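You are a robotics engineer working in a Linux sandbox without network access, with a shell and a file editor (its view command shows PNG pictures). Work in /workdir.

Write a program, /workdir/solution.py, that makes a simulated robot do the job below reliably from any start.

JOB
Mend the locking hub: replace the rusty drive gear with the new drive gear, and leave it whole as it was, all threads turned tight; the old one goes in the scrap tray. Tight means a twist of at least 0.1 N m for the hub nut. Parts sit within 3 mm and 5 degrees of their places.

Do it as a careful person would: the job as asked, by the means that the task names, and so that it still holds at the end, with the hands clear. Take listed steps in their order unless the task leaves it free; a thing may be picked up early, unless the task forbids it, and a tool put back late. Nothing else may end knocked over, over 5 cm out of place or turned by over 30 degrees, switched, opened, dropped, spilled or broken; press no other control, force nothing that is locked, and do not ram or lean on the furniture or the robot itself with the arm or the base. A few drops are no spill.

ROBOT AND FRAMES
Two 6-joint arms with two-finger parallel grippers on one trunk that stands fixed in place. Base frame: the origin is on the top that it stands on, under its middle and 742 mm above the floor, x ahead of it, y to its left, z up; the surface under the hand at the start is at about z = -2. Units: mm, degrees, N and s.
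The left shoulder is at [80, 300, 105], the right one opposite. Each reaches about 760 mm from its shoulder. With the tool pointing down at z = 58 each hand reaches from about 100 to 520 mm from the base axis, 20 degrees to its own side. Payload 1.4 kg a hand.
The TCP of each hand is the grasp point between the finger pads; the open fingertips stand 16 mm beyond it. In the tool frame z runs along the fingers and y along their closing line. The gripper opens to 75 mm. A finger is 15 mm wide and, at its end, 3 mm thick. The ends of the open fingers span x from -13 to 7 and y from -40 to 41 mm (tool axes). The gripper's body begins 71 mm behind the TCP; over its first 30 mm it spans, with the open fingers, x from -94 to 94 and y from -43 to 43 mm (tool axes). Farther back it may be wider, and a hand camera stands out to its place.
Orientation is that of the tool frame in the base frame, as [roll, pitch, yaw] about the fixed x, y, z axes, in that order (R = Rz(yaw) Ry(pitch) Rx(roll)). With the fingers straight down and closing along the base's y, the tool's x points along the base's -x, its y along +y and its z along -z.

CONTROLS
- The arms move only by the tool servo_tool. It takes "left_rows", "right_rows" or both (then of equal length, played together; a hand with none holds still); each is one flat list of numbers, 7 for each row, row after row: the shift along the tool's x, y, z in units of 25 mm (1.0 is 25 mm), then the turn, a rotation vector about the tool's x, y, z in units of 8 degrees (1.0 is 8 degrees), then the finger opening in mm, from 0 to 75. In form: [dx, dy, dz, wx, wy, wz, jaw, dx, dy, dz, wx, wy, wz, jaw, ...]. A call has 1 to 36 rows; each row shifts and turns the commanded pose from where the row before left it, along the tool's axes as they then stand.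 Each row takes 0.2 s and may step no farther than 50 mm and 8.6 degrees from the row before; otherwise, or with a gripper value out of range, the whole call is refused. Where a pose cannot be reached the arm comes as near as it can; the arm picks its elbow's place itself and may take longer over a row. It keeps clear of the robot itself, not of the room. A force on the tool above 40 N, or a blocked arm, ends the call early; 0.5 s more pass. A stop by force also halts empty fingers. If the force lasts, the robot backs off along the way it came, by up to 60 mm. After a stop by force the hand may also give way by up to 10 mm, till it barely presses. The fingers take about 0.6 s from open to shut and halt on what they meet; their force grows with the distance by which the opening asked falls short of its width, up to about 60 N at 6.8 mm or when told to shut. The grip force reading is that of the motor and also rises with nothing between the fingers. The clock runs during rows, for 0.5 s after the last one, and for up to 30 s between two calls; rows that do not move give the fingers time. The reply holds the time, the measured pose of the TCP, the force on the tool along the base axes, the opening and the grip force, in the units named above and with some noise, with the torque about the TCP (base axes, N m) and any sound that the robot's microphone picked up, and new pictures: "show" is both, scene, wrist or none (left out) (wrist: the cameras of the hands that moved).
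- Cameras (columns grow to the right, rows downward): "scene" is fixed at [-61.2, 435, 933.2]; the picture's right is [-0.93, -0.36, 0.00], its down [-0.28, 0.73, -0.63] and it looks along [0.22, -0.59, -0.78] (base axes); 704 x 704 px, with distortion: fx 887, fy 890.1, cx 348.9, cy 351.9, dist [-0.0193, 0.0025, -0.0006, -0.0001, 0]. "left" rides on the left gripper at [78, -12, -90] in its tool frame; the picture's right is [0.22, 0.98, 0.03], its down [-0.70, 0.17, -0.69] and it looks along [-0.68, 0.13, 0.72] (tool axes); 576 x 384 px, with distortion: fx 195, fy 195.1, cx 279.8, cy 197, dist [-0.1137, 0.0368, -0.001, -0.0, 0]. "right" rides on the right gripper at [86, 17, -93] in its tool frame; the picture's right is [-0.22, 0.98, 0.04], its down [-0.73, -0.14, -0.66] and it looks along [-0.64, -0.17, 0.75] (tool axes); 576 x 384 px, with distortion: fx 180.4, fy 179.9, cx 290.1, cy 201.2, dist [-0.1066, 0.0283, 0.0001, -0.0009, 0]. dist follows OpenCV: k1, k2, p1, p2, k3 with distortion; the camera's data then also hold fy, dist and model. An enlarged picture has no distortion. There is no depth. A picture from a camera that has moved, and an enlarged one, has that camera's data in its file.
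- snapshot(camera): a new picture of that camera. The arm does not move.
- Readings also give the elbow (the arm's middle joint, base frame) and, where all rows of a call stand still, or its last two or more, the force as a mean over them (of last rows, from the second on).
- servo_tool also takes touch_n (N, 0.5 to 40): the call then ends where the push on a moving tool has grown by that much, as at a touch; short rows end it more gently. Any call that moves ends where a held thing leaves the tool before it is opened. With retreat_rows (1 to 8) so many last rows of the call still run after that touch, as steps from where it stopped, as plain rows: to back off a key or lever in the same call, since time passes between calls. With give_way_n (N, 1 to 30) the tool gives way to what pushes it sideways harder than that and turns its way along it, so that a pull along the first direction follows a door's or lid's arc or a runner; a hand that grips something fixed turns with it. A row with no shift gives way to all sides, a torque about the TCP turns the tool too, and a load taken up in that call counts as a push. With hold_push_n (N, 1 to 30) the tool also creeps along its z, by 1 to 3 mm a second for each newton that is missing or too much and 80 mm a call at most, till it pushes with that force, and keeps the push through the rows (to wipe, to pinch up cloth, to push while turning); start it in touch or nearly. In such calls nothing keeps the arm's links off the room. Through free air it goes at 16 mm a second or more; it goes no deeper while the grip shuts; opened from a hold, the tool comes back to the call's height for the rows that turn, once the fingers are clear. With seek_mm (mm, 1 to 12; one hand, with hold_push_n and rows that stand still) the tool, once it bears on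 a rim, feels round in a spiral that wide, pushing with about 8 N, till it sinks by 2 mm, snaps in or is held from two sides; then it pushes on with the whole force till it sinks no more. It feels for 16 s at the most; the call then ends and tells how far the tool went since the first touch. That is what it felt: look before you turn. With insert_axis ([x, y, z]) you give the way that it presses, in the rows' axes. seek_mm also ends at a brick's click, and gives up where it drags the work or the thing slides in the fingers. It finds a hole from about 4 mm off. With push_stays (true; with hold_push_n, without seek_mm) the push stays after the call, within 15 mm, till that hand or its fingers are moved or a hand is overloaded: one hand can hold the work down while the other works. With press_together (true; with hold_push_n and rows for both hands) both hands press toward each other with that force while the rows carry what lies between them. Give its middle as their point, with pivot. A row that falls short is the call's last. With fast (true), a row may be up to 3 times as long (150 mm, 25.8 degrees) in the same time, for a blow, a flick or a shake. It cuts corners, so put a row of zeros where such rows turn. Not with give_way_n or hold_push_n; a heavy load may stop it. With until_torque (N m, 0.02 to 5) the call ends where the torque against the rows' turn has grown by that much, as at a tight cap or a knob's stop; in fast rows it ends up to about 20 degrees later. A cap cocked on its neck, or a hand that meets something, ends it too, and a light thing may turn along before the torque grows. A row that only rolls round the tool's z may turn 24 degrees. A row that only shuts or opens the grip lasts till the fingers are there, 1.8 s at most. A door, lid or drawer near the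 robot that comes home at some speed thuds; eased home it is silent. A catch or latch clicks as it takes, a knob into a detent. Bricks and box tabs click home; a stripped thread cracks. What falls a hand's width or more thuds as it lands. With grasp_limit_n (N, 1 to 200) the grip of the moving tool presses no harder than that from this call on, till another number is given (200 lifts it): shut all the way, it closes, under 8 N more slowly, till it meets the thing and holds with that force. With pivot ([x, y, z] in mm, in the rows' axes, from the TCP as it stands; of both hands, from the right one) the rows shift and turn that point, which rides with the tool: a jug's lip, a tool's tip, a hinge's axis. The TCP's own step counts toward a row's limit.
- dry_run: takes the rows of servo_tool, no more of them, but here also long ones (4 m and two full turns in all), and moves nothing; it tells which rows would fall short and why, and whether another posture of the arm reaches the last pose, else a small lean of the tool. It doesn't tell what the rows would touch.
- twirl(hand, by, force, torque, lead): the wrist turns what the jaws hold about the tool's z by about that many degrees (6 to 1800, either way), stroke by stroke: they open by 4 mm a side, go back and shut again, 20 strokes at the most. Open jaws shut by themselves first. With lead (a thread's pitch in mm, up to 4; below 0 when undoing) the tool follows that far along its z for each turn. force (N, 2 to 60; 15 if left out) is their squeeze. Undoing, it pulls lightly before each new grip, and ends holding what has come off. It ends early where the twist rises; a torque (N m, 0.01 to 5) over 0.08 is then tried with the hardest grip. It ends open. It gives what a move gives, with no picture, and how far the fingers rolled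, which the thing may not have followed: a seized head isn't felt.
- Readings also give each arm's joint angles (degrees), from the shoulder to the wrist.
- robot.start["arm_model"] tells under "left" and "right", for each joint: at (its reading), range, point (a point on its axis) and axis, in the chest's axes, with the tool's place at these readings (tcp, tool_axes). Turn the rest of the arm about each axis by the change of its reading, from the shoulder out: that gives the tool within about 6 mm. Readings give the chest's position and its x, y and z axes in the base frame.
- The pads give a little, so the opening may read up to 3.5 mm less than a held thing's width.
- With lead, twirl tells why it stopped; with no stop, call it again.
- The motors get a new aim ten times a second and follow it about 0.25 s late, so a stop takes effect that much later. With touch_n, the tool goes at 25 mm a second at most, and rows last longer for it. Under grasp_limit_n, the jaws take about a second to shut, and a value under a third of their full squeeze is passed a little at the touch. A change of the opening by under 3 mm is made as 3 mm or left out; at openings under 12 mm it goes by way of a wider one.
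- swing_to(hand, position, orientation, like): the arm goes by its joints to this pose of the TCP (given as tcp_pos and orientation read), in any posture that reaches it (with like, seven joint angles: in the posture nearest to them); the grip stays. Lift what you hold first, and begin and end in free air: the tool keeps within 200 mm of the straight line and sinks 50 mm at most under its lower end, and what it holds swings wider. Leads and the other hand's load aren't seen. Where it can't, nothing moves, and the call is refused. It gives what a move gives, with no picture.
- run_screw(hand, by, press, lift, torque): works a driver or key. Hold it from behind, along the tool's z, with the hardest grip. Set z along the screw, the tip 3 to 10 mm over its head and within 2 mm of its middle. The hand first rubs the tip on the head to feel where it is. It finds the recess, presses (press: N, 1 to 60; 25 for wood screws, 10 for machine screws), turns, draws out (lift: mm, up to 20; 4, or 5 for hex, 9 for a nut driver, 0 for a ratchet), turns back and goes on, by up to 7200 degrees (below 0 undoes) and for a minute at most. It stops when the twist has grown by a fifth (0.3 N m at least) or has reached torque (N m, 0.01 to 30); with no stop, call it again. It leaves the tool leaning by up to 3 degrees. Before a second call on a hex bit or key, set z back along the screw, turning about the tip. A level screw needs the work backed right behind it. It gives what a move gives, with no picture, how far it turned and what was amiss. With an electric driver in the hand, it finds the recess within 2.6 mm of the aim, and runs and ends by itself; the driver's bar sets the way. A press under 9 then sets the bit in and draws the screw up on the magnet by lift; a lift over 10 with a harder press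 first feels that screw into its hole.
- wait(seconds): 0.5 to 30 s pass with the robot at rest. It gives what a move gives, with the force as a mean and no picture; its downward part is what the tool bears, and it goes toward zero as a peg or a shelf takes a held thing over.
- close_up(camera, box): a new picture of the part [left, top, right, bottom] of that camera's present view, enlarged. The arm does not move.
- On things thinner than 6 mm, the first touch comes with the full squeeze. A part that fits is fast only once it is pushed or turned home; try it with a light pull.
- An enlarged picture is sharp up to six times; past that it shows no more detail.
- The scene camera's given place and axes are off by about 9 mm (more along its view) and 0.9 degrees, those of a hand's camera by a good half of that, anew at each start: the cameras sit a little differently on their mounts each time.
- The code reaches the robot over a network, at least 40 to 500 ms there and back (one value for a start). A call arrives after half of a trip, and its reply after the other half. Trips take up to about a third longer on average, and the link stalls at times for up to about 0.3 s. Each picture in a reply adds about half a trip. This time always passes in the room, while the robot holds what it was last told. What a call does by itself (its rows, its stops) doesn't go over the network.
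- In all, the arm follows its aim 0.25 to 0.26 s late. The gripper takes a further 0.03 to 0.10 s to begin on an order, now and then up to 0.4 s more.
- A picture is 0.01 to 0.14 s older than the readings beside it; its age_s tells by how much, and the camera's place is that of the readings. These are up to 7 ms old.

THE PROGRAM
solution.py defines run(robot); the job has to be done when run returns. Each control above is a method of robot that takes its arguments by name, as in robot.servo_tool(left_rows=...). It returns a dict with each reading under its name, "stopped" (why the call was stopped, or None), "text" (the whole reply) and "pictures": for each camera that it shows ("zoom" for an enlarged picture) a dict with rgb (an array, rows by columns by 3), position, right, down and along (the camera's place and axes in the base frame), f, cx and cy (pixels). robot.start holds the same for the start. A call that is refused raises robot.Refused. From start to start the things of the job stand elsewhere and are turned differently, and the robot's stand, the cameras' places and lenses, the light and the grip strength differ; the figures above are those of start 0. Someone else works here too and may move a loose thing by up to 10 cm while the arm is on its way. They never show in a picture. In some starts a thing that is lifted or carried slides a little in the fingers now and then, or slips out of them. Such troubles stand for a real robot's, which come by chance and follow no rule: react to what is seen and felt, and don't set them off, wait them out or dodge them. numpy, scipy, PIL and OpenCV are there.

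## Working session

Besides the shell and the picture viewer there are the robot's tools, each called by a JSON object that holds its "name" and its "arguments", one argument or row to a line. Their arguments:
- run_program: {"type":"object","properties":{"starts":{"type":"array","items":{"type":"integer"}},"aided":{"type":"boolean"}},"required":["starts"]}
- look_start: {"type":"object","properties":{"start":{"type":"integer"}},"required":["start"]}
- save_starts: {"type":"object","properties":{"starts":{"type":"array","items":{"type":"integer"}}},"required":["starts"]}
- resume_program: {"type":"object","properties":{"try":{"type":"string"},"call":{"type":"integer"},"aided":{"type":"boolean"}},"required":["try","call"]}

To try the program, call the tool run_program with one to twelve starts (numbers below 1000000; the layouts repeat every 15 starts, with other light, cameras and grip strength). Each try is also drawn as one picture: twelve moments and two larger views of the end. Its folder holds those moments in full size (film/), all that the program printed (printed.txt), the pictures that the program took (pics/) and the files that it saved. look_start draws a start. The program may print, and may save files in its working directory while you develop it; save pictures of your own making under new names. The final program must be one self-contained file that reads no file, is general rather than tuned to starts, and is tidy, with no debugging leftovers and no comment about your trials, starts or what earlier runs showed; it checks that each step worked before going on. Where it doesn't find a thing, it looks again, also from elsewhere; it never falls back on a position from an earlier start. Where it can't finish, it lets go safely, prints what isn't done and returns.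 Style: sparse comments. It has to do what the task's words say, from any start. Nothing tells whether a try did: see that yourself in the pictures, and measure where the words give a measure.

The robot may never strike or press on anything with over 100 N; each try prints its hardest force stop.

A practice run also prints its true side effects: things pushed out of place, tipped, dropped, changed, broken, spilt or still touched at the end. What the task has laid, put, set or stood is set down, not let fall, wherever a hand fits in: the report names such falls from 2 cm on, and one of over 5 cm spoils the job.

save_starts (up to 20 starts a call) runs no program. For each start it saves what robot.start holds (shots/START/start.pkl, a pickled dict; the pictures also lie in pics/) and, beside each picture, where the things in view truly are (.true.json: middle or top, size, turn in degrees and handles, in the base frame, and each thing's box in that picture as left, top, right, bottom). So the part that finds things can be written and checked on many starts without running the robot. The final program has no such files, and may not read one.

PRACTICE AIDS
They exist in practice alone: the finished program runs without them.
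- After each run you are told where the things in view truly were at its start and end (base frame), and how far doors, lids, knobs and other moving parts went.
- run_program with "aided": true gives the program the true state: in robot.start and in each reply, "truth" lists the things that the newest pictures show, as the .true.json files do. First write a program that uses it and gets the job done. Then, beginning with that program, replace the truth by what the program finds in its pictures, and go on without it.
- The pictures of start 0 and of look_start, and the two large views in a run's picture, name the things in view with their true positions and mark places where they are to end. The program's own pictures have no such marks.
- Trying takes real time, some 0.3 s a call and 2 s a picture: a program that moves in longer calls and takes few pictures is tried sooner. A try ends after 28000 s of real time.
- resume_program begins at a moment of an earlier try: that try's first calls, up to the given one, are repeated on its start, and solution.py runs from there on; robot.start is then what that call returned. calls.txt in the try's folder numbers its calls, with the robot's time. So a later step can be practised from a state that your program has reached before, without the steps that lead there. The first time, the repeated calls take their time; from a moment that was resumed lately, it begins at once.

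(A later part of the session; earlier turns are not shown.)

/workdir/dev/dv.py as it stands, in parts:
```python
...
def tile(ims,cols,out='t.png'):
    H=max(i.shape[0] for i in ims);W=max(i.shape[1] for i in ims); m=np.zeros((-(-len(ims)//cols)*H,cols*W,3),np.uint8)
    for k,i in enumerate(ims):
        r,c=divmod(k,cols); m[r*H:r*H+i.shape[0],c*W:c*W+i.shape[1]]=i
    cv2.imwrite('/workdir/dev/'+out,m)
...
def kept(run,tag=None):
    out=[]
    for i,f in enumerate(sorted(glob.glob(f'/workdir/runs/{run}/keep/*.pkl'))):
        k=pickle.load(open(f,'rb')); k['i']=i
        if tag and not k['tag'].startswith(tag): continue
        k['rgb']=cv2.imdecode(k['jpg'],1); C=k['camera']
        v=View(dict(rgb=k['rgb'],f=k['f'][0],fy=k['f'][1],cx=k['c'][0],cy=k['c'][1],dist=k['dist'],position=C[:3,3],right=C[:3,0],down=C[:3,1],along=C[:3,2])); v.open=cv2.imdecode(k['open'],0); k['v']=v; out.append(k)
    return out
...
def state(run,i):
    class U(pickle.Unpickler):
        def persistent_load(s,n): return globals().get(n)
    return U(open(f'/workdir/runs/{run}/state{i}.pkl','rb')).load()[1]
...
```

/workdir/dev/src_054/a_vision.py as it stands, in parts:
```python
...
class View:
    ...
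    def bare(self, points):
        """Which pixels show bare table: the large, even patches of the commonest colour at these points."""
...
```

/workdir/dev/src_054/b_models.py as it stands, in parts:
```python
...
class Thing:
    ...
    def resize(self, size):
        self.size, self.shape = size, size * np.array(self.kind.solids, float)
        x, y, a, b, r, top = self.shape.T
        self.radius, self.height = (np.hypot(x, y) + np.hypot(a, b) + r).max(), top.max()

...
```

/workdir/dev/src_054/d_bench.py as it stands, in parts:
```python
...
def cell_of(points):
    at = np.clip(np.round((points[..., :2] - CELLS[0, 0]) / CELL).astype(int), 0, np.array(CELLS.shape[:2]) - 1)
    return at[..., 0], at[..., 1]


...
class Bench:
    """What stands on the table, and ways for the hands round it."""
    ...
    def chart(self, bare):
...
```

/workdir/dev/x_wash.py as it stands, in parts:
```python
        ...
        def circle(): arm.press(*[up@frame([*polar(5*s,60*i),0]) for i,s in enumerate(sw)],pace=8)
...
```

```bash
cd /workdir/dev; cat src/e_eyes.py; cat c20.py c21.py; cat dv.py
```

```text
# ---------------------------------------------------------------- finding things

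def recognise(view, thing, middle):
    """Fits a thing that may lie any way up near this point."""
    model, fits = thing.model(), []
    upended = frame((0, 0, thing.height), (180, 0, 0))

    def refined(guesses, reach, pitch, count, doubt):
        hints = scan(view, model, guesses, reach, pitch, count)
        return best(align([(view, model)], hint.pose, doubt, 24) for hint in hints)

    for tilts, wobble, bonus in (({0: 1}, .7, .04), ({180: 1}, .7, 0), ({102 if thing.kind is NUT else 90: 30}, 3, 0),
                                 ({15: 6, 32: 10, 50: 14, 70: 18}, 6, -.04)):
        lies = np.array([lie @ spin(a) for lie in thing.lies(middle, tilts) for a in range(0, 360, 95)])
        facing = lies[:, :3, 2] @ (view.pose[:3, 3] - middle) > 0
        for side in np.unique(facing):
            rough = refined(lies[facing == side], 9, 1.5, 4, [3, 3, 3, wobble, wobble, 5])
            spins = [rough.pose @ spin(a) for a in range(0, thing.kind.period, 5)]
            fit = best([rough, refined(spins, 2, 1, 3, [2, 2, 2, wobble, wobble, 3])])
            fits.append(Fit(fit.share + bonus, fit.pose))
    share, pose = best(fits)
    return Fit(share, pose @ upended if tilt(pose) > 95 and thing.kind not in (NUT, CAP) else pose)


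def hung(cap, tilts, spins, high, spot, floor, eye):
    """Poses of the cap on a floor of this height, such that the eye sees its axis, so high up, toward spot."""
    poses = []
    for lie in cap.lies((0, 0, 0), tilts):
        for pose in (lie @ spin(a) for a in spins):
            point = apply(pose, (0, 0, high * cap.size))
            z = floor + point[2] - apply(pose, cap.hull())[:, 2].min()
            poses.append(frame(eye + (spot - eye) * (z - eye[2]) / (spot[2] - eye[2]) - point) @ pose)
    return poses


def cap_colours(view, cap, pose):
    """From 0 to 1: how well the picture is red where this pose has the dial, and grey where it has metal."""
    eye, agreement = apply(inv(pose), view.pose[:3, 3]) / cap.size, 1.
    for points, hidden_by, red in ((CAP_RED, CAP_POSTS[:4], True), (CAP_GREY, [(0, 0, 27, 47, 70)], False)):
        uv = view.pixels(apply(pose, cap.size * unhidden([points], eye, hidden_by)[:, :3]))
        if len(uv):
            tone = tones(view.sample(uv[None]))[0]
            agrees = tone[:, RED] > .2 if red else tone[:, [RED, BLUE]].max(1) < .12
            agreement *= np.where(view.shows(uv), agrees, .8).mean() ** (.5 if red else 1)
    return agreement


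def recognise_cap(view, cap, hint):
    """Fits the cap any way up, with its dial or its middle near where hint has it."""
    def fitted(guess, doubt):
        share, pose = align([(view, cap.model())], guess, [doubt] * 6, 120)
        return Fit(share * cap_colours(view, cap, pose), pose)

    rough, floor, eye, fits = scaled(cap_rough, cap.size), apply(hint, cap.hull())[:, 2].min(), view.pose[:3, 3], []
    for tilts in ({0: 8}, {90: 24}, {20: 6, 45: 12, 70: 16, 110: 16}, {135: 12, 158: 8, 180: 4}, {205: 18}):
        poses = [pose for high in (CAP.waist, 28)
                 for pose in hung(cap, tilts, STUD_ANGLES, high, apply(hint, (0, 0, high * cap.size)), floor, eye)]
        fits += [fitted(rough_fit.pose, 5) for rough_fit in scan(view, rough, poses, 12, 4, 4)]
    for count in (4, 1):
        fits += [fitted(fit.pose @ spin(a), 4) for fit in ranked(fits)[:count] for a in STUD_ANGLES]
    return best(fits)


class Surveyor:
    """Finds the hub, learns from it where the hands truly are, and keeps track of the loose things."""

    SEEN = .3

    def __init__(self, robot):
        self.scene, self.arms = Camera(robot, "scene"), [Arm(robot, side) for side in ("left", "right")]
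        self.bench = Bench(self.arms)
        self.hub = self.cap = self.tray = self.arm = None

    def look_outs(self, arms):
        """Takes each hand round the table, and yields it wherever it has a new view."""
        for arm in arms:
            for swing, roll in ((55, 90), (0, 90), (-55, 90), (-55, -90), (0, -90), (55, -90)):
                self.bench.go(arm, self.bench.perch(arm, swing * np.sign(arm.base[1]), roll))
                yield arm
            self.bench.withdraw(arm)

    def survey(self):
        bench = self.bench
        for arm in self.arms:
            out, arm.sightings = bearing(arm.pose[:2, 3] - arm.base), []
            if arm.pose[2, 3] < 145:
                arm.move(hand([*arm.base + polar(210, out), 150], out))
        taken = [(arm, arm.q, arm.look()) for arm in self.look_outs(self.arms)]
        views = [self.scene.look()] + [view for _, _, view in taken]
        self.find_hub(views)
        for arm in self.arms:
            if arm is not self.arm:
                bench.withdraw(self.arm)
                self.calibrate(arm, bench.vantages(arm, self.hub.spot(40)[:3, 3]))
                bench.withdraw(arm)
        fit = self.behold(self.scene, 15)
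        if fit.share > self.SEEN:
            self.scene.mount = views[0].pose = self.hub.pose @ inv(fit.pose) @ self.scene.camera
        for arm, q, view in taken:
            view.pose = arm.pose_at(q) @ arm.mount
            keep("look", arm, view)
        keep("look", None, views[0])
        bench.level = self.hub.spot(-1)[2, 3]
        bench.chart(sum(map(bench.votes, views)) > 0)
        return views

    # ---- the hub, and where the hands are

    def find_hub(self, views):
        bench = self.bench
        self.hub = hub = Thing(HUB, np.eye(4))
        bench.things, self.cap = [hub], None
        bare = sum(map(bench.votes, views)) > 0
        for group in (views[:1], views[1:]):
            for hint in self.hints(group, hub, (200, 0), 520)[:2]:
                hub.pose = hint.pose
                bench.chart(bare)
                self.arm = arm = min(self.arms, key=lambda arm: norm(arm.base - hub.at[:2]))
                out = bearing(hub.at[:2] - arm.base)
                lean = max(0, norm(hub.at[:2] - arm.base) - 280) / 6
                above = (frame(hub.at + (0, 0, z), (*polar(lean + more, out - 90), 0)) @ hand((0, 0, 0), out + yaw)
                         for z, yaw, more in ((208, 0, 15), (183, 65, 7), (183, -65, 7), (172, 0, 5)))
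                if lean < 25 and self.calibrate(arm, (arm.joints_for(pose)[0] for pose in above)):
                    return
                bench.withdraw(arm)
        raise Stuck("the hub wasn't found")

    def calibrate(self, arm, postures):
        fingers = []
        for q, jaw in zip(postures, (75, 40, 20, 60)):
            arm.jaw = jaw
            self.bench.go(arm, q)
            fingers.append(arm.finger_shot())
            hints = scan(*fingers[-1], [frame((0, 0, z)) for z in range(-12, 13, 3)], 18, 1.5)
            fit = best(align(fingers, hint.pose, [3, 2, 3, .5, .5, .5], 40) for hint in hints)
            arm.mount = inv(fit.pose) @ fingers[-1][0].pose
            log("fingers", fit.share, gap(np.eye(4), fit.pose))
            first = not self.arm.sightings
            fit = self.behold(arm, 8 if arm.sightings else 18, range(0, 360, 90 if first else 360))
            if fit.share > self.SEEN:
                if first:
                    self.hub.pose = frame(self.hub.at, (0, 0, bearing(fit.pose[:2, 0])))
                camera = inv(fit.pose) @ arm.camera
                camera[:3, 3] /= self.hub.size
                arm.sightings.append((arm.q, camera))
                self.refit()
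            elif first:
                break
        return len(arm.sightings) > 0

    def refit(self):
        """Explains all sightings of the hub by errors of the arms and by the hub's place and size."""
        hub, count = self.hub, len(Arm.SLACK)
        placed = lambda x: (hub.pose @ frame(x[:3], (0, 0, x[3])), hub.size + x[4] / 100)

        def misses(x):
            (pose, size), out = placed(x), [x[:5] / [30, 30, 10, 10, 8]]
            for arm, errors in zip(self.arms, x[5:].reshape(-1, count)):
                noise = np.repeat([.3, .1] if arm is self.arm else [1, .2], 3)
                out += [gap(arm.truly(q, errors) @ arm.mount, pose @ frame(C[:3, 3] * (size - 1)) @ C) / noise
                        for q, C in arm.sightings] + [errors / Arm.SLACK]
            return np.concatenate(out)

        x = least_squares(misses, np.concatenate([np.zeros(5)] + [arm.errors for arm in self.arms]), max_nfev=6).x
        hub.pose, size = placed(x)
        hub.resize(size)
        for arm, errors in zip(self.arms, x[5:].reshape(-1, count)):
            arm.errors, arm.rest = errors, np.eye(4)
        log("refit", hub.at, hub.yaw, round(hub.size * 100, 1), norm(misses(np.r_[np.zeros(5), x[5:]])))

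    def behold(self, eye, doubt=3., turns=(0,)):
        """Fits the hub to a picture of its whole and one of its top."""
        hub = self.hub
        model = hub.model(capped=not self.cap or norm(self.cap.at - self.cap.seat[:3, 3]) < 10, dial=not self.cap)

        def shot(pose, *rings):
            view = eye.zoom(apply(pose, hub.size * np.vstack([ring(r, z, 12)[:, :3] for r, z in rings])))
            if eye is not self.scene and eye.load:
                view.cover(apply(inv(eye.mount) @ eye.hold, eye.load.hull()))
            return view, model

        shots, guesses = [shot(hub.pose, (124 + 2 * doubt, 0), (39 + 2 * doubt, 120))], [hub.pose]
        if doubt > 4:
            spun = [hub.pose @ spin(a) for a in range(-12, 13, 4)]
            hints = scan(shots[0][0], scaled(hub_rough, hub.size), spun, 4 * doubt, 4, 2)
            guesses = [hint.pose @ spin(a) for hint in hints for a in turns[:2]]
        rough = best(align(shots, guess, [doubt] * 3 + [.5 + doubt / 6] * 3, 200) for guess in guesses)
        shots.append(shot(rough.pose, (48, 112)))
        fit = best(align(shots, rough.pose @ spin(a), [1, 1, 1, .5, .5, .5]) for a in turns)
        log("behold", eye.side, rough.share, fit.share, gap(hub.pose, fit.pose))
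        keep("hub", None, shots[0][0], fit=fit.pose, s=hub.size, skip=doubt < 4 and fit.share > .5)
        return fit

    def sight(self, arm):
        """Corrects what is left of the hand's error where it now stands."""
        for doubt in (3, 8):
            fit = self.behold(arm, doubt)
            if fit.share > .4:
                arm.rest = arm.rest @ inv(arm.pose) @ self.hub.pose @ inv(fit.pose) @ arm.pose
                return
        raise Stuck("the hub isn't to be seen")

    # ---- loose things

    def hints(self, views, thing, near, reach, tilts=None):
        """The likeliest poses of a thing, by its rough outline."""
        pitch, turns = (8, range(0, 90, 10)) if thing is self.hub else (3, (0,))
        tiles = np.unique(np.round((CELLS[::5, ::5] - near) / (24 * pitch)).reshape(-1, 2), axis=0) * 24 * pitch
        tiles = np.insert(tiles[norm(tiles, axis=1) < reach] + near, 2, self.bench.level, axis=1)
        tiles = tiles[np.minimum(*(norm(tiles[:, :2] - arm.base, axis=1) for arm in self.arms)) < 520]
        lies = [spin(a) for a in turns]
        if tilts:
            lies += thing.lies((0, 0, min(thing.radius, 30)), tilts)
            tiles = np.r_[tiles, [self.hub.spot(z, 30, a)[:3, 3] for z in (45, 85) for a in range(45, 360, 90)]]
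        rough, found = scaled(thing.kind.rough, thing.size), []
        for view in views:
            eye = view.pose[:3, 3]
            shown = (abs(view.pixels(tiles) / view.size - .5) < .6).all(1) & (norm(tiles - eye, axis=1) < 3.5 * eye[2])
            for tile in tiles[shown]:
                share, pose = scan(view, rough, frame(tile) @ lies, 12 * pitch, pitch, 1)[0]
                pose = pose if thing is self.hub else self.grounded(thing, pose, eye)
                if pose is not None and (tilts or pose[2, 3] < self.bench.level + 3):
                    found.append(Fit(share, pose))
            view.known_slopes.clear()
        found = ranked(found)[:30]
        places = np.array([fit.pose[:2, 3] for fit in found])
        return [fit for i, fit in enumerate(found) if (norm(places[:i] - places[i], axis=1) > thing.radius + 6).all()]

    def dial_hints(self, view):
        """The likeliest poses of the cap, by the small red patches in view."""
        cap, level, eye, found = self.cap, self.bench.level, view.pose[:3, 3], []
        red = cv2.morphologyEx((tones(view.img)[..., RED] > .27) * view.open, cv2.MORPH_CLOSE, np.ones((5, 5)))
        stats, middles = cv2.connectedComponentsWithStats(red)[2:]
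        for area, spot in zip(stats[1:, cv2.CC_STAT_AREA], view.ground(middles[1:], level + 30)):
            if 40 < area * (apply(inv(view.pose), spot)[2] / view.f[0]) ** 2 < 5000 and norm(spot) < 800:
                lies = hung(cap, {0: 7, 90: 20, 150: 5, 205: 7}, [0], CAP.waist, spot, level, eye)
                poses = [pose for lie in lies if (pose := self.grounded(cap, lie, eye)) is not None]
                found += scan(view, scaled(cap_rough, cap.size), poses, 12, 4, 1) if poses else []
        return ranked(found)

    def grounded(self, thing, pose, eye):
        """Slides a pose along the line of sight to where something bears it; None if the thing can't be there."""
        bench, middle = self.bench, apply(pose, (0, 0, thing.height / 2))
        ray = (middle - eye) / (middle[2] - eye[2])
        alike = (NUT, SPRING) if thing.kind is NUT else (NEW_GEAR, OLD_GEAR) if thing.kind.edges is gear_edges else ()
        if any(norm(np.cross(other.middle - eye, unit(ray))) < other.radius + 2
               for other in bench.things if other is not thing and other.kind in alike):
            return None
        heights, solids = bench.level + np.arange(120, -1, -2), bench.solids([thing])
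        points = eye + np.outer(heights + middle[2] - apply(pose, thing.hull())[:, 2].min() - eye[2], ray)
        floors = np.where(beside(points, solids) < thing.radius / 3, solids[:, 5], bench.level).max(1)
        first = np.argmax(heights <= floors + 1)
        if not first or bench.room_at(points[first]) <= -max(36, 1.5 * thing.radius):
            return None
        return frame(points[first] - middle) @ pose

    def inspect(self, eye, thing, guess, reach=10., turn=180., doubt=None, sure=None, others=()):
        """Looks closely for a thing near guess or the other poses, and notes its pose if it is there."""
        view, model = eye.zoom(apply(guess, thing.hull(reach + 2))), thing.model()
        turn = min(turn, thing.kind.period / 2)
        doubt = doubt or ((2, 2, 2, 5, 5, 8) if tilt(guess) > 5 else (1, 1, 2, .7, .7, 3))
        hints = scan(view, model, [guess @ spin(a) for a in np.arange(-turn, turn + 1, 5)], reach, 1)
        fit = best(align([(view, model)], pose, doubt, 40) for pose in [guess, *others] + [hint.pose for hint in hints])
        log("inspect", thing.name, eye.side, fit.share, gap(guess, fit.pose))
        keep(thing.name, None, view, fit=fit.pose, guess=guess, s=thing.size, hub=self.hub.pose, share=fit.share)
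        found = fit.share > (sure or (.23 if reach < 5 else .34))
        if found:
            thing.pose = fit.pose
        return found

    def discern(self, eye, thing, hint):
        """Looks closely for a thing that may lie any way up."""
        middle = apply(hint, (0, 0, thing.height / 2))
        view = eye.zoom(middle + max(1.2 * thing.radius + 10, 1.7 * thing.radius - 2) * np.r_[np.eye(3), -np.eye(3)])
        fit = recognise_cap(view, thing, hint) if thing is self.cap else recognise(view, thing, middle)
        log("discern", thing.name, eye.side, fit.share, middle, apply(fit.pose, (0, 0, thing.height / 2)), tilt(fit.pose), truth_of(thing.name, self.hub, middle))
        keep("dis " + thing.name, None, view, fit=fit.pose, guess=hint, s=thing.size, hub=self.hub.pose, share=fit.share, middle=middle)
        return fit

    def outlooks(self, places):
        """Yields cameras, each with the place and reach of its search: first nearby, then all round the table."""
        bench = self.bench
        for place in places:
            yield from ((arm, place, 110) for arm in self.arms if norm(arm.pose[:2, 3] - place) < 40)
            arm = min(self.arms, key=lambda arm: norm(arm.base - place) - 100 * (arm is self.arm))
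            bench.withdraw(bench.other(arm))
            for q in bench.vantages(arm, np.r_[place, bench.level]):
                arm.jaw = 75
                bench.go(arm, q)
                yield arm, place, 220
            yield self.scene, place, 220
        bench.stand_clear()
        for eye in chain([self.scene], self.look_outs(sorted(self.arms, key=lambda arm: arm is not self.arm))):
            yield eye, (100, 0), 900

    def search(self, thing, places=None):
        """Finds a thing that isn't where it was, content with less the longer it takes."""
        bench, found = self.bench, Fit(0, None)
        for count, (eye, near, reach) in enumerate(self.outlooks([thing.at[:2]] if places is None else places)):
            view = eye.look()
            if thing.kind in (NUT, SPRING):
                view.only_golden()
            if thing is self.cap:
                hints = self.dial_hints(view)[:3]
                outlines = self.hints([view], thing, near, reach, {90: 12, 205: 9}) if count else []
                hints += outlines[:1] + [fit for fit in outlines[1:] if bench.bare[cell_of(fit.pose[:3, 3])]][:2]
            else:
                hints = self.hints([view], thing, near, reach)[:2]
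                if thing.lost or thing.tumbled or count > 3:
                    hints += self.hints([view], thing, near, reach, {50: 6, 100: 8})[:3]
            keep("wide " + thing.name, None, view, hints=[tuple(h) for h in hints], near=near, reach=reach, things=[(t.name, t.pose) for t in self.bench.things])
            for hint in hints:
                if hint.share > max(.12, best(hints).share / 2) and found.share < .5:
                    share, pose = self.discern(eye, thing, hint.pose)
                    if self.grounded(thing, pose, eye.camera[:3, 3]) is not None:
                        clutter = bench.clutter(eye.camera[:3, 3], pose[:3, 3]) * (thing in bench.things)
                        found = best([found, Fit(share - .15 * clutter, pose)])
            if found.share > max(.41 if thing is self.cap else .32, .47 - .04 * count):
                thing.pose, thing.lost = found.pose, False
                return
        raise Stuck(f"the {thing.name} wasn't found")

    def find_tray(self, views):
        """Notes where the tray is; if these views don't show it, looks round the table."""
        bench, eyes = self.bench, chain(self.look_outs(self.arms), [self.scene])
        tray = bench.tray_in(views) or bench.tray_in([eye.look() for eye in eyes])
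        if not tray:
            raise Stuck("the scrap tray wasn't found")
        bench.things, self.tray = [thing for thing in bench.things if thing is not self.tray] + [tray], tray
        bench.chart(bench.bare)
        log("tray", tray.at, tray.yaw, tray.shape[0, 2:4] * 2)

from dv import *
job=state('055_start6008',1); b=job.bench; t=job.new; print(t.at,t.size,b.level)
for arm in job.arms:
    R=[]
    for g,w,m in t.grasps()+t.rescues():
        T=t.pose@g; e=b.ease(arm,T[None],w+14,42,[t])[0]
        if e>-np.inf:
            q=arm.joints_for(T[None])[0]; d=np.maximum(-b.leeway(arm.balls(q,w+14)),0)
            R.append((round(m+e),round(m),round(e),round(w),round(float(heading(T))),round(tilt(T)),round(d.max()),round(d.sum())))
    R.sort(reverse=True); print(arm.side,len(R),R[:3],[r for r in R if r[3]>20][:4])
i,j=cell_of(t.at); im=np.dstack([b.bare*120+(b.room[...,0]>0)*120]*3).astype(np.uint8); im[i,j]=(0,0,255)
k=kept('055_start6008','map')[0]
tile([cv2.resize(im[i-40:i+40,j-50:j+40][::-1,::-1],None,fx=6,fy=6,interpolation=0)],1,'t1.png')
from dv import *
def inland_of(b):
    known=(b.room[...,0]>0).astype(np.uint8); known=cv2.morphologyEx(known,cv2.MORPH_OPEN,np.ones((9,9)))
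    c=max(cv2.findContours(known,cv2.RETR_EXTERNAL,cv2.CHAIN_APPROX_SIMPLE)[0],key=cv2.contourArea)
    m=np.zeros_like(known); cv2.fillConvexPoly(m,cv2.convexHull(c),1); return CELL*cv2.distanceTransform(m,cv2.DIST_L2,5)
runs={}
for p in sorted(glob.glob('../runs/04[0-9]*/state2.pkl')+glob.glob('../runs/05*/state2.pkl')):
    r=p.split('/')[2]; runs[int(r.split('start')[1])%15]=r
ims=[]; tot=[]
for L in sorted(runs):
    job=state(runs[L],2); b=job.bench; arm=job.arm; b.chart(b.bare); I=getattr(b,'inland',None); I=inland_of(b) if I is None else I
    o=b.other(arm); o.q=b.perch(o,25*np.sign(o.base[1]),0)
    im=np.dstack([b.bare*80+(b.room[...,0]>0)*80+(I>0)*60]*3).astype(np.uint8); out=[]
    for t,col in zip([*job.nuts,job.cap,job.spring],[(255,0,0)]*3+[(0,0,255),(0,150,0)]):
        if t.kind is NUT:
            high,s,e=job.plan_stroke(t,1); t.pose=frame(t.seat[:3,3],(0,0,e)); tool=job.on_nut(t,e,high); w=12
        else: _,g,w=job.best_grasp(arm,t); tool=t.pose@g
        arm.load,arm.hold,arm.opening,arm.jaw=t,inv(tool)@t.pose,w,0
        arm.q=arm.joints_for(arm.above(tool,job.rise(t.pose)))[0]
        pose=job.free_spot(arm,arm); q=arm.joints_for(raised(pose@inv(arm.hold),42))[0]
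        path=b.route(arm,q); P=(arm.pose_at(path)@arm.hold)[:,:3,3]; ds=norm(np.diff(P,axis=0),axis=1); inl=I[cell_of(P)]
        risk=(np.exp(-np.maximum(inl[1:],0)/80)*ds).sum()
        out.append(f'{ds.sum():4.0f}/{len(path):2d} in{inl.min():4.0f} z{P[:,2].max():4.0f} r{risk:4.0f}'); tot.append((ds.sum(),len(path),risk,(P[1:,2]*ds).sum()/100))
        cv2.polylines(im,[np.array(cell_of(P))[::-1].T.astype(np.int32)],False,col,1); cv2.circle(im,tuple(int(x) for x in cell_of(pose[:3,3])[::-1]),int(t.radius/4),col,-1)
        t.pose=pose; arm.load=None
    print(f'{L:2d}',' | '.join(out)); ims.append(im[50:250,40:390][::-1,::-1])
print(np.mean(tot,0)); tile(ims,4)
import os,pickle,glob,json,sys,time
os.environ.setdefault('OMP_NUM_THREADS','1');os.environ.setdefault('OPENBLAS_NUM_THREADS','1')
for _f in sorted(glob.glob(os.path.dirname(os.path.abspath(__file__))+'/src/*.py')): exec(compile(open(_f).read(),_f,'exec'))
np.set_printoptions(precision=2,suppress=True,linewidth=170)
def pose_r(r,h):
    T=frame(r[h+'_tcp_pos']); T[:3,:3]=Rotation.from_euler('xyz',r[h+'_orientation'],degrees=True).as_matrix(); return T
def draw(v,uvs,k=1.5,crop=None,cols=((0,255,0),(255,0,255),(255,255,0)),gain=1,txt=None):
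    im=cv2.resize(np.clip(v.rgb[...,::-1]*float(gain),0,255).astype(np.uint8),None,fx=k,fy=k,interpolation=cv2.INTER_CUBIC if k>=1 else cv2.INTER_AREA)
    for uv,col in zip(uvs,cols):
        for p in uv:
            if abs(p).max()<3000: cv2.circle(im,tuple(int(x) for x in np.round(((p+.5)*k-.5)*16)),16 if k>1 else 10,col,-1,cv2.LINE_AA,4)
    if crop is not None: im=np.ascontiguousarray(im[int(crop[1]*k):int(crop[3]*k),int(crop[0]*k):int(crop[2]*k)])
    if txt: cv2.putText(im,txt,(4,16),0,.5,(0,255,255),1,cv2.LINE_AA)
    return im
def uv_of(shot,T):
    v,c,m=shot; M=inv(c)@T; uv=v.normals(M,m(inv(M)[:3,3]))[0]; return uv[v.shows(uv)]
def tile(ims,cols,out='t.png'):
    H=max(i.shape[0] for i in ims);W=max(i.shape[1] for i in ims); m=np.zeros((-(-len(ims)//cols)*H,cols*W,3),np.uint8)
    for k,i in enumerate(ims):
        r,c=divmod(k,cols); m[r*H:r*H+i.shape[0],c*W:c*W+i.shape[1]]=i
    cv2.imwrite('/workdir/dev/'+out,m)
def truth_hub(tr):
    nuts=np.array([t['centre'] for t in tr if t['name']=='hub nut']); cap=[t for t in tr if t['name']=='hub cap'][0]
    s=np.mean(np.array(cap['size'])/[84,77,68]); z=[t for t in tr if t['name']=='scrap tray'][0]['foot_top_z'][0]
    return frame([*nuts.mean(0)[:2],z],[0,0,cap['yaw']+90]),s
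def bundle(groups,G,names,prior=.5,rounds=5,sig=(2,1.5,1,.7,.6),verbose=True):
    """groups: list of dict(shots=[(view,cam,modelfn(G,eye))],T,guess,doubt). Shape derivative by nearest-sample matching."""
    from scipy.spatial import cKDTree
    for it in range(rounds):
        sg=sig[min(it,len(sig)-1)]; data=[]
        for g in groups:
            Js=[];Jg=[];off=[];val=[]
            for v,c,m in g['shots']:
                M=inv(c)@g['T']; eye=inv(M)[:3,3]; E0=m(G,eye); uv,n=v.normals(M,E0); ok=v.shows(uv)
                if ok.sum()<2: continue
                E=E0[ok];uv=uv[ok];n=n[ok]
                pl,wo=v.edges(uv,n,E[:,7].astype(int),10); off.append(pl[:,20]); val.append(wo[:,20]*E[:,6])
                Js.append(np.stack([((v.project(apply(M@step(d),E[:,:3]))-uv)*n).sum(1) for d in 1e-3*np.eye(6)],1)*1e3)
                cols=[]
                for k in names:
                    E1=m({**G,k:G[k]+1e-4},eye)
                    P=E1[ok,:3] if len(E1)==len(E0) else E1[cKDTree(E1[:,:3]).query(E[:,:3])[1],:3]
                    dd=((v.project(apply(M,P))-uv)*n).sum(1)*1e4; cols.append(np.where(abs(dd)<100,dd,0))
                Jg.append(np.stack(cols,1))
            data.append([np.concatenate(a) for a in(Js,Jg,off,val)])
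        y=np.zeros(len(names)); xs=[np.zeros(6) for g in groups]
        for inner in range(25):
            A=np.eye(len(names))/prior**2; b=np.zeros(len(names)); keep=[]
            for g,(J,Jg,off,val),x in zip(groups,data,xs):
                w=val/(1+((off-J@x-Jg@y)/sg)**2)**2/sg**2; D=np.array(g['doubt'],float)**-2
                Pm=inv(J.T*w@J+np.diag(D)); C=Jg.T*w@J; r=J.T*w@off+D*gap(g['T'],g['guess'])
                A+=Jg.T*w@Jg-C@Pm@C.T; b+=Jg.T*w@off-C@Pm@r; keep.append((Pm,C,r))
            y=np.linalg.solve(A,b); xs=[Pm@(r-C.T@y) for Pm,C,r in keep]
        for k,d in zip(names,y): G[k]=float(G[k]+d)
        sh=[]
        for g,x,(J,Jg,off,val) in zip(groups,xs,data):
            g['T']=g['T']@step(x); sh.append(np.mean(np.exp(-.5*((off-J@x-Jg@y)/.8)**2)*(val>0)))
        if verbose: print('round',it,'share',np.round(np.mean(sh),3),'max step',np.round(abs(y).max(),2))
    print({k:round(G[k],2) for k in names}); return np.sqrt(np.diag(inv(A)))
def kept(run,tag=None):
    out=[]
    for i,f in enumerate(sorted(glob.glob(f'/workdir/runs/{run}/keep/*.pkl'))):
        k=pickle.load(open(f,'rb')); k['i']=i
        if tag and not k['tag'].startswith(tag): continue
        k['rgb']=cv2.imdecode(k['jpg'],1); C=k['camera']
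        v=View(dict(rgb=k['rgb'],f=k['f'][0],fy=k['f'][1],cx=k['c'][0],cy=k['c'][1],dist=k['dist'],position=C[:3,3],right=C[:3,0],down=C[:3,1],along=C[:3,2])); v.open=cv2.imdecode(k['open'],0); k['v']=v; out.append(k)
    return out
def uv_of(shot,T):
    v,m=shot[0],shot[-1]; M=inv(v.pose if len(shot)==2 else shot[1])@T; uv=v.normals(M,m(inv(M)[:3,3]))[0]; return uv[v.shows(uv)]
def state(run,i):
    class U(pickle.Unpickler):
        def persistent_load(s,n): return globals().get(n)
    return U(open(f'/workdir/runs/{run}/state{i}.pkl','rb')).load()[1]
log=keep=lambda *a,**k:None
Arm.barred=[]
Thing.stops=[]
```

```bash
cd /workdir/dev; cat > c22.py <<'E'
from dv import *
runs={}
for p in sorted(glob.glob('../runs/0[3-5][0-9]*/state2.pkl')):
    r=p.split('/')[2]; runs.setdefault(int(r.split('start')[1])%15,[]).append(r)
print(runs[6]); ims=[]
for r in runs[6][-2:]:
    job=state(r,2); b=job.bench; b.chart(b.bare)
    im=np.dstack([b.bare*120+(b.room[...,0]>0)*100]*3).astype(np.uint8); im[cell_of(job.hub.at)]=(0,0,255)
    ims.append(cv2.resize(im[::-1,::-1],None,fx=1.65,fy=1.65,interpolation=0))
    ims.append(cv2.resize(kept(r,'map')[0]['rgb'][...,::-1],None,fx=.65,fy=.65))
tile(ims,2)
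E
python3 c22.py; cat ../runs/054_start6006/printed.txt; ls ../runs/054_start6006
```

```text
['031_start6', '032_start6', '039_start111', '043_start126', '047_start156']
Stopped: the spring wasn't found. Not done: taking the spring out; putting the rusty gear in the scrap tray; fitting the new gear; putting the spring back; putting the cap back; tightening nut 1; tightening nut 2; tightening nut 3; taking the hands clear
calls.txt
film
film.png
pics
printed.txt
solution.py
```

View /workdir/dev/t.png

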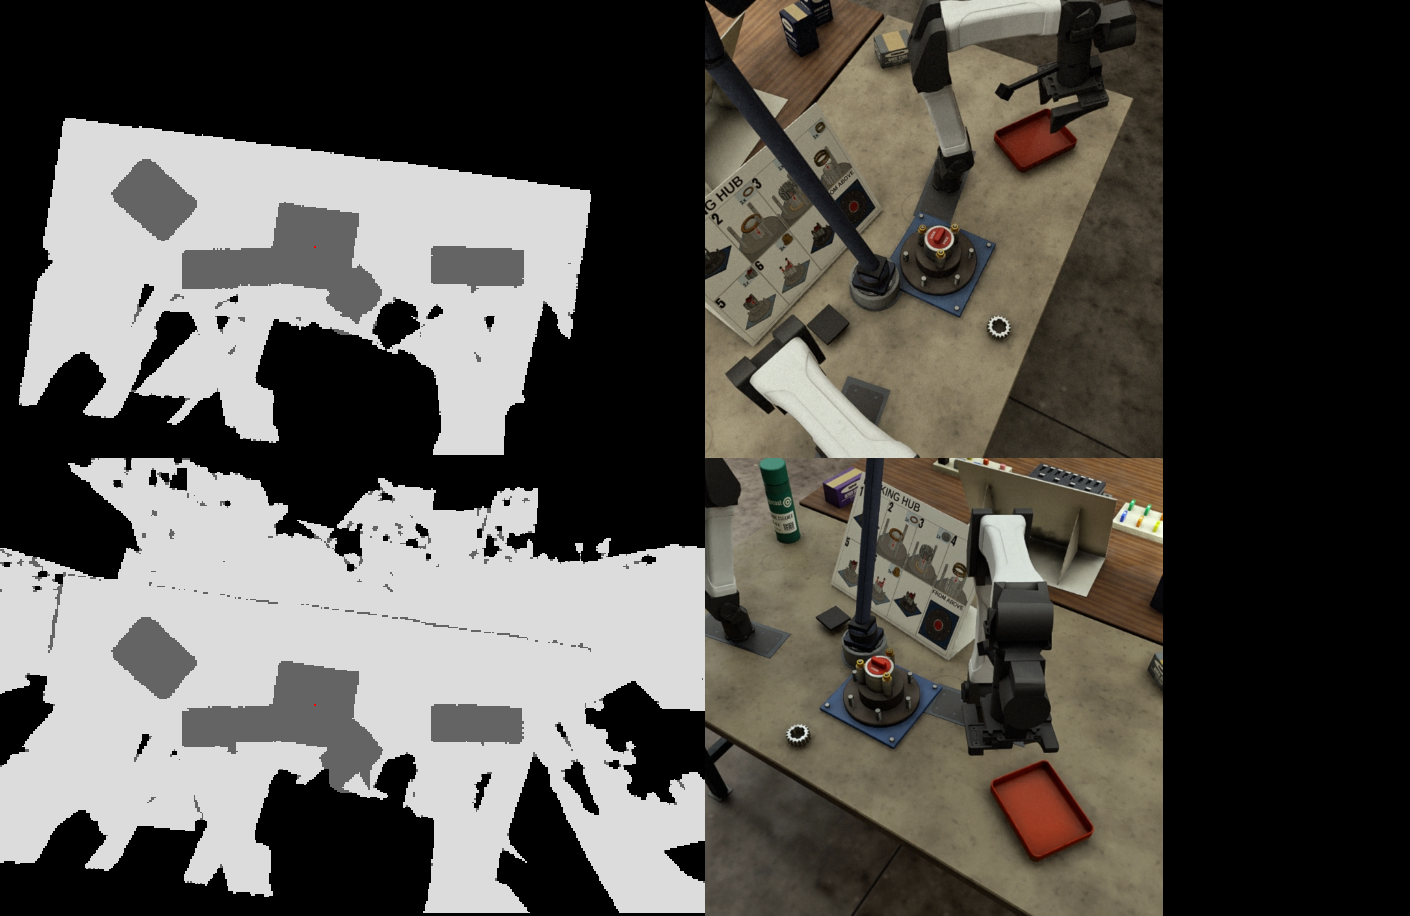

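```bash
cd /workdir/dev; sed -n 1,260p src/a_vision.py
```

```text
"""Mends the locking hub: swaps the rusty drive gear for the new one and closes the hub again.

The arms read their own pose only roughly, so all fine work is steered by edge models of the
hub, its parts and the fingers, which are fitted to enlarged pictures of the hand cameras.
Lengths are in mm and angles in degrees; poses are 4x4 matrices.
"""
from collections import namedtuple
from itertools import chain, product

import cv2
import numpy as np
from numpy.linalg import inv, norm
from scipy.optimize import least_squares
from scipy.spatial.transform import Rotation

RNG = np.random.default_rng(0)


# ---------------------------------------------------------------- geometry

def frame(p=(0, 0, 0), w=(0, 0, 0)):
    T = np.eye(4)
    T[:3, :3] = cv2.Rodrigues(np.radians(np.asarray(w, float)))[0]
    T[:3, 3] = p
    return T


def step(x):
    return frame(x[:3], x[3:6])


def gap(A, B):
    """Shift and turn that lead from pose A to pose B, in A's axes."""
    D = inv(A) @ B
    return np.r_[D[:3, 3], Rotation.from_matrix(D[:3, :3]).as_rotvec(degrees=True)]


def apply(T, P):
    return np.asarray(P, float) @ T[:3, :3].T + T[:3, 3]


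def carried(poses, balls):
    """Balls (x, y, z, r) as they ride with each of a stack of poses."""
    middles = balls[:, :3] @ poses[:, :3, :3].swapaxes(1, 2) + poses[:, None, :3, 3]
    return np.concatenate([middles, 0 * middles[..., :1] + balls[:, 3:]], -1)


def raised(T, dz):
    return frame((0, 0, dz)) @ T


def unit(v):
    return v / (norm(v, axis=-1, keepdims=True) + 1e-12)


def spin(angle):
    return frame(w=(0, 0, angle))


def polar(r, angle):
    return r * np.array([np.cos(np.radians(angle)), np.sin(np.radians(angle))])


def bearing(v):
    return np.degrees(np.arctan2(v[1], v[0]))


def wrap(angle, period=360):
    return (angle + period / 2) % period - period / 2


def tilt(T):
    return np.degrees(np.arccos(np.clip(T[2, 2], -1, 1)))


# ---------------------------------------------------------------- pictures

ANY, BLUE, RED, GOLD, YELLOW, DARK, BRIGHT = range(7)


def tones(rgb):
    r, g, b = np.moveaxis(rgb, -1, 0)
    light = np.log(r + g + b + 40) / 3
    warm = .6 * g + .4 * r
    return np.stack([light, (.7 * b + .3 * g - r) / (b + r + 20), (r - g) / (r + g + 20),
                     (warm - b) / (warm + b + 20), (g - b) / (g + b + 120), -light, light], -1)


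class View:
    def __init__(self, pic):
        self.rgb = np.ascontiguousarray(pic["rgb"])
        self.img = cv2.GaussianBlur(self.rgb.astype(np.float32), (0, 0), 0.7)
        self.size = np.array(self.rgb.shape[1::-1])
        self.f = np.array([pic["f"], pic.get("fy", pic["f"])])
        self.c = np.array([pic["cx"], pic["cy"]])
        self.dist = np.array(pic.get("dist", np.zeros(5)), float)
        self.told = frame(pic["position"])
        axes = np.array([pic["right"], pic["down"], pic["along"]]).T
        self.told[:3, :3] = Rotation.from_matrix(axes).as_matrix()
        self.pose = self.told
        self.open, self.known_slopes = np.ones(self.rgb.shape[:2], np.uint8), {}

    def project(self, P):
        z = np.maximum(P[..., 2], 1e-3)
        x, y = P[..., 0] / z, P[..., 1] / z
        k1, k2, p1, p2 = self.dist[:4]
        r2 = np.minimum(x * x + y * y, .45 * (self.size / self.f) @ (self.size / self.f))
        g = 1 + k1 * r2 + k2 * r2 * r2 + 2 * p1 * np.clip(y, -3, 3) + 2 * p2 * np.clip(x, -3, 3)
        return np.stack([x * g + p2 * r2, y * g + p1 * r2], -1) * self.f + self.c

    def pixels(self, points):
        return self.project(apply(inv(self.pose), points))

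    def ground(self, uv, z):
        """Where the rays through these pixels meet the level z."""
        want = (np.asarray(uv, float) - self.c) / self.f
        P = np.concatenate([want, np.ones(want.shape[:-1] + (1,))], -1)
        for _ in range(12):
            r2 = (P[..., :2] ** 2).sum(-1, keepdims=True)
            slope = np.maximum(1 + 3 * self.dist[0] * r2 + 5 * self.dist[1] * r2 * r2, .8)
            P[..., :2] += (want - (self.project(P) - self.c) / self.f) / slope
        rays, eye = P @ self.pose[:3, :3].T, self.pose[:3, 3]
        return eye + rays * (z - eye[2]) / np.minimum(rays[..., 2:], -1e-3)

    def box(self, P):
        """The part of the picture that holds these points (camera frame), or None."""
        uv = self.project(P[P[:, 2] > 10])
        if not len(uv):
            return None
        low, high = np.clip([uv.min(0) - 6, uv.max(0) + 6], 0, self.size)
        return [int(x) for x in (*low, *high)] if min(high - low) >= 16 else None

    def sample(self, uv, img=None):
        m = np.clip(uv, -1e4, 1e4).astype(np.float32)
        return cv2.remap(self.img if img is None else img, m[..., 0], m[..., 1],
                         cv2.INTER_LINEAR, borderMode=cv2.BORDER_REPLICATE)

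    def shows(self, uv):
        inside = ((uv > 3) & (uv < self.size - 4)).all(-1)
        at = np.clip(uv, 0, self.size - 1).round().astype(int)
        return inside & (self.open[at[..., 1], at[..., 0]] > 0)

    def cover(self, P, margin=4):
        """Marks the hull of these points (camera frame) as hiding what lies behind it."""
        hull = cv2.convexHull(np.clip(self.project(P), -8000, 8000).astype(np.int32))
        cv2.fillConvexPoly(self.open, hull, 0)
        cv2.polylines(self.open, [hull], True, 0, 2 * margin)

    def only_golden(self):
        """Hides all but the yellow and golden patches with their surroundings."""
        g, b = self.img[..., 1], self.img[..., 2]
        hue = (g - b) / (g + b + 20)
        self.open &= cv2.dilate((hue > max(.25, np.median(hue) + .17)).astype(np.uint8), np.ones((11, 11)))

    def normals(self, T, E):
        P = apply(T, E[:, :3])
        uv = self.project(P)
        t = unit(self.project(P + .05 * E[:, 3:6] @ T[:3, :3].T) - uv)
        return uv, np.c_[t[:, 1], -t[:, 0]]

    def edges(self, uv, n, tone, reach):
        """For each half pixel of each search line: the nearest edge's offset and its worth."""
        o = np.arange(-reach - 2.5, reach + 2.6, .5)
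        line = uv[:, None] + o[None, :, None] * n[:, None]
        t = np.c_[-n[:, 1], n[:, 0]][:, None]
        c = sum(self.sample(line + k * t) for k in (-1.3, 0, 1.3)) / 3
        g = norm(c[:, 6:-2] - c[:, 2:-6], axis=2)
        before, here, after = g[:, :-2], g[:, 1:-1], g[:, 2:]
        contrast = here / np.sqrt(c[:, 5:-5].mean(2) + 30)
        worth = contrast ** 2 / (contrast ** 2 + 1.5)
        hue = np.take_along_axis(tones(c), tone[:, None, None], 2)[..., 0]
        agrees = np.clip((hue[:, 10:] - hue[:, :-10]) / .1, 0, 1)
        worth *= np.where(tone[:, None] == ANY, 1, agrees) * ((here >= before) & (here > after))
        worth *= self.shows(line[:, 5:-5]) & (worth > .2)
        place = o[5:-5] + np.clip(.25 * (before - after) / np.minimum(before - 2 * here + after, -1e-6), -.5, .5)
        k = np.arange(worth.shape[1])
        low = np.maximum.accumulate(np.where(worth > 0, k, -9999), 1)
        high = np.minimum.accumulate(np.where(worth > 0, k, 9999)[:, ::-1], 1)[:, ::-1]
        near = np.clip(np.where(k - low < high - k, low, high), 0, k[-1])
        return np.take_along_axis(place, near, 1), np.take_along_axis(worth, near, 1)

    def slopes(self, shrink):
        """For each tone, the way in which it grows, in a picture that is smaller by that factor."""
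        if shrink in self.known_slopes:
            return self.known_slopes[shrink]
        small = lambda img: cv2.resize(img, None, fx=1 / shrink, fy=1 / shrink, interpolation=cv2.INTER_AREA)
        du, dv = np.gradient(tones(cv2.GaussianBlur(small(self.img), (0, 0), 1)), axis=(1, 0))
        gain = small(self.open)[..., None] / np.sqrt(du * du + dv * dv + .025 ** 2)
        slopes = np.stack([(d * gain).astype(np.float16) for d in (du, dv)], -1)
        slopes[[0, -1]] = slopes[:, [0, -1]] = 0
        return self.known_slopes.setdefault(shrink, slopes)

    def bare(self, points):
        """Which pixels show bare table: the large, even patches of the commonest colour at these points."""
        logs = np.log(cv2.GaussianBlur(self.img, (0, 0), 1.2) + 6)
        hue, light = logs @ [[1, .5], [-1, .5], [0, -1]], logs.mean(2)
        uv = self.pixels(points[norm(points - self.pose[:3, 3], axis=1) < 3 * self.pose[2, 3]])
        u, v = uv[self.shows(uv)].astype(int).T
        if len(u) < 20:
            return 0 * self.open
        hues, lights = (x[v, u][::len(u) // 600 + 1] for x in (hue, light))
        alike = norm(hues[:, None] - hues, axis=2) < .045
        table = alike[np.argmax(alike @ (np.exp(lights) * np.clip(hues[:, 1], .02, .2)))]
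        off = norm((hue - np.median(hues[table], 0)) / (.06, .085), axis=2)
        mask = ((off < 1) & (np.hypot(*np.gradient(light)) < .06)).astype(np.uint8)
        holes = cv2.connectedComponents(1 - mask)[1]
        mask[np.bincount(holes.ravel())[holes] < 40] = 1
        mask = cv2.morphologyEx(mask * self.open, cv2.MORPH_OPEN, np.ones((5, 5)))
        patch = cv2.connectedComponents(mask)[1]
        area, offs, sums = (np.bincount(patch.ravel(), x.ravel()) for x in (mask, off, light))
        sure = (area > 800) & (np.bincount(patch[v, u], minlength=len(area)) > 10)
        return mask * (sure & (offs < .65 * area) & (sums > (np.median(lights[table]) - .35) * area))[patch]


Fit = namedtuple("Fit", "share pose")


def ranked(fits):
    return sorted(fits, key=lambda fit: -fit.share)


def best(fits):
    return ranked(fits)[0]


def search_lines(shots, T, spread):
    lines = []
    for view, model in shots:
        M = inv(view.pose) @ T
        E = model(inv(M)[:3, 3])
        uv, n = view.normals(M, E)
        seen = view.shows(uv)
        if seen.any():
            E, uv, n = E[seen], uv[seen], n[seen]
            J = np.stack([((view.project(apply(M @ step(d), E[:, :3])) - uv) * n).sum(1)
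                          for d in 1e-3 * np.eye(6)], 1) * 1e3
            lines.append((view, E, uv, n, J))
    if sum(len(line[1]) for line in lines) < 12:
        return None
    J = np.vstack([line[4] for line in lines])
    reach = int(np.clip(3 * np.percentile(norm(J @ spread, axis=1), 90), 5, 70))
    found = [view.edges(uv, n, E[:, 7].astype(int), reach) for view, E, uv, n, _ in lines]
    place, worth = (np.vstack(x) for x in zip(*found))
    return J, place, worth, np.concatenate([line[1][:, 6] for line in lines]), reach


def align(shots, guess, doubt, tries=60):
    """Fits an object's pose to shots (view, edge model), and tells what share of its edges was found.

    doubt is how far the guess may be off along and about each of the object's axes. Many starting
    poses each settle on the edges nearest to them, and the one that explains most edges wins.
    """
    doubt = np.asarray(doubt, float)
    T = guess
    for width, count in ((1, tries), (.4, tries // 2), (.15, tries // 3), (0, 1)):
        lines = search_lines(shots, T, np.diag(doubt * width))
        if lines is None:
            return Fit(0., guess)
        J, place, worth, weight, reach = lines
        rows, JJ = np.arange(len(J)), (J[:, :, None] * J[:, None]).reshape(len(J), 36)
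```

```bash
cd /workdir/dev; cat > c23.py <<'E'
from dv import *
runs={}
for p in sorted(glob.glob('../runs/0[3-5][0-9]*/state1.pkl')):
    r=p.split('/')[2]
    if int(r[:3])>=36: runs.setdefault(int(r.split('start')[1])%15,[]).append(r)
for L in sorted(runs):
    out=[]
    for r in runs[L]:
        try: b=state(r,1).bench
        except Exception as e: continue
        out.append(f'{r[:3]}/{r[9:]}:{b.bare.sum()*16/1e4:.0f}')
    print(L,*out)
E
python3 c23.py
```

```text
0 039/105:61 047/150:62 050/4005:93
1 037/106:56 039/121:88 043/121:55 047/151:57 052/166:53
2 037/107:61 039/122:58 046/122:58 047/152:92
3 037/108:59 039/108:60 039/123:59 046/108:59 047/153:62 052/168:62
4 037/109:51 043/124:76 045/124:76 046/124:67 047/154:55
5 036/5:62 037/110:64 043/125:60 047/125:60
6 039/111:53 043/126:59 047/156:114
7 037/112:56 043/127:57 045/127:56 047/157:59 052/172:59
8 039/113:64 042/113:64 043/113:62 047/113:62 055/6008:59
9 039/114:102 043/129:69 047/159:62
10 037/115:49 039/130:59
11 039/116:87 043/131:53 045/131:53 046/116:85 052/161:60
12 037/117:60 043/132:58
13 037/118:61 043/133:95 052/163:62
14 037/119:59
```

```bash
cd /workdir/dev; cat > c24.py <<'E'
from dv import *
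R=sys.argv[1:] or '050_start4005 039_start121 047_start152 045_start124 047_start156 039_start114 046_start116 043_start133 043_start129 052_start166 037_start115 047_start154'.split()
ims=[]
for r in R:
    job=state(r,1); b=job.bench; views=[k['v'] for k in kept(r,'look')]
    b.bare=Bench(job.arms).bare
    b.chart(b.table_in(views) if hasattr(b,'table_in') else sum(map(b.votes,views))>0)
    im=np.dstack([b.bare*120+(b.room[...,0]>0)*100]*3).astype(np.uint8); cv2.circle(im,tuple(int(x) for x in cell_of(job.hub.at)[::-1]),3,(0,0,255),-1)
    im=np.ascontiguousarray(im[::-1,::-1]); cv2.putText(im,r,(4,14),0,.45,(0,255,255),1); ims.append(im); print(r,len(views),round(b.bare.sum()*16/1e4))
tile(ims,3)
E
python3 c24.py
```

```text
050_start4005 13 80
039_start121 13 55
047_start152 13 72
045_start124 13 70
047_start156 13 96
039_start114 13 82
046_start116 13 79
043_start133 13 88
043_start129 13 68
052_start166 13 54
037_start115 13 47
047_start154 13 55
```

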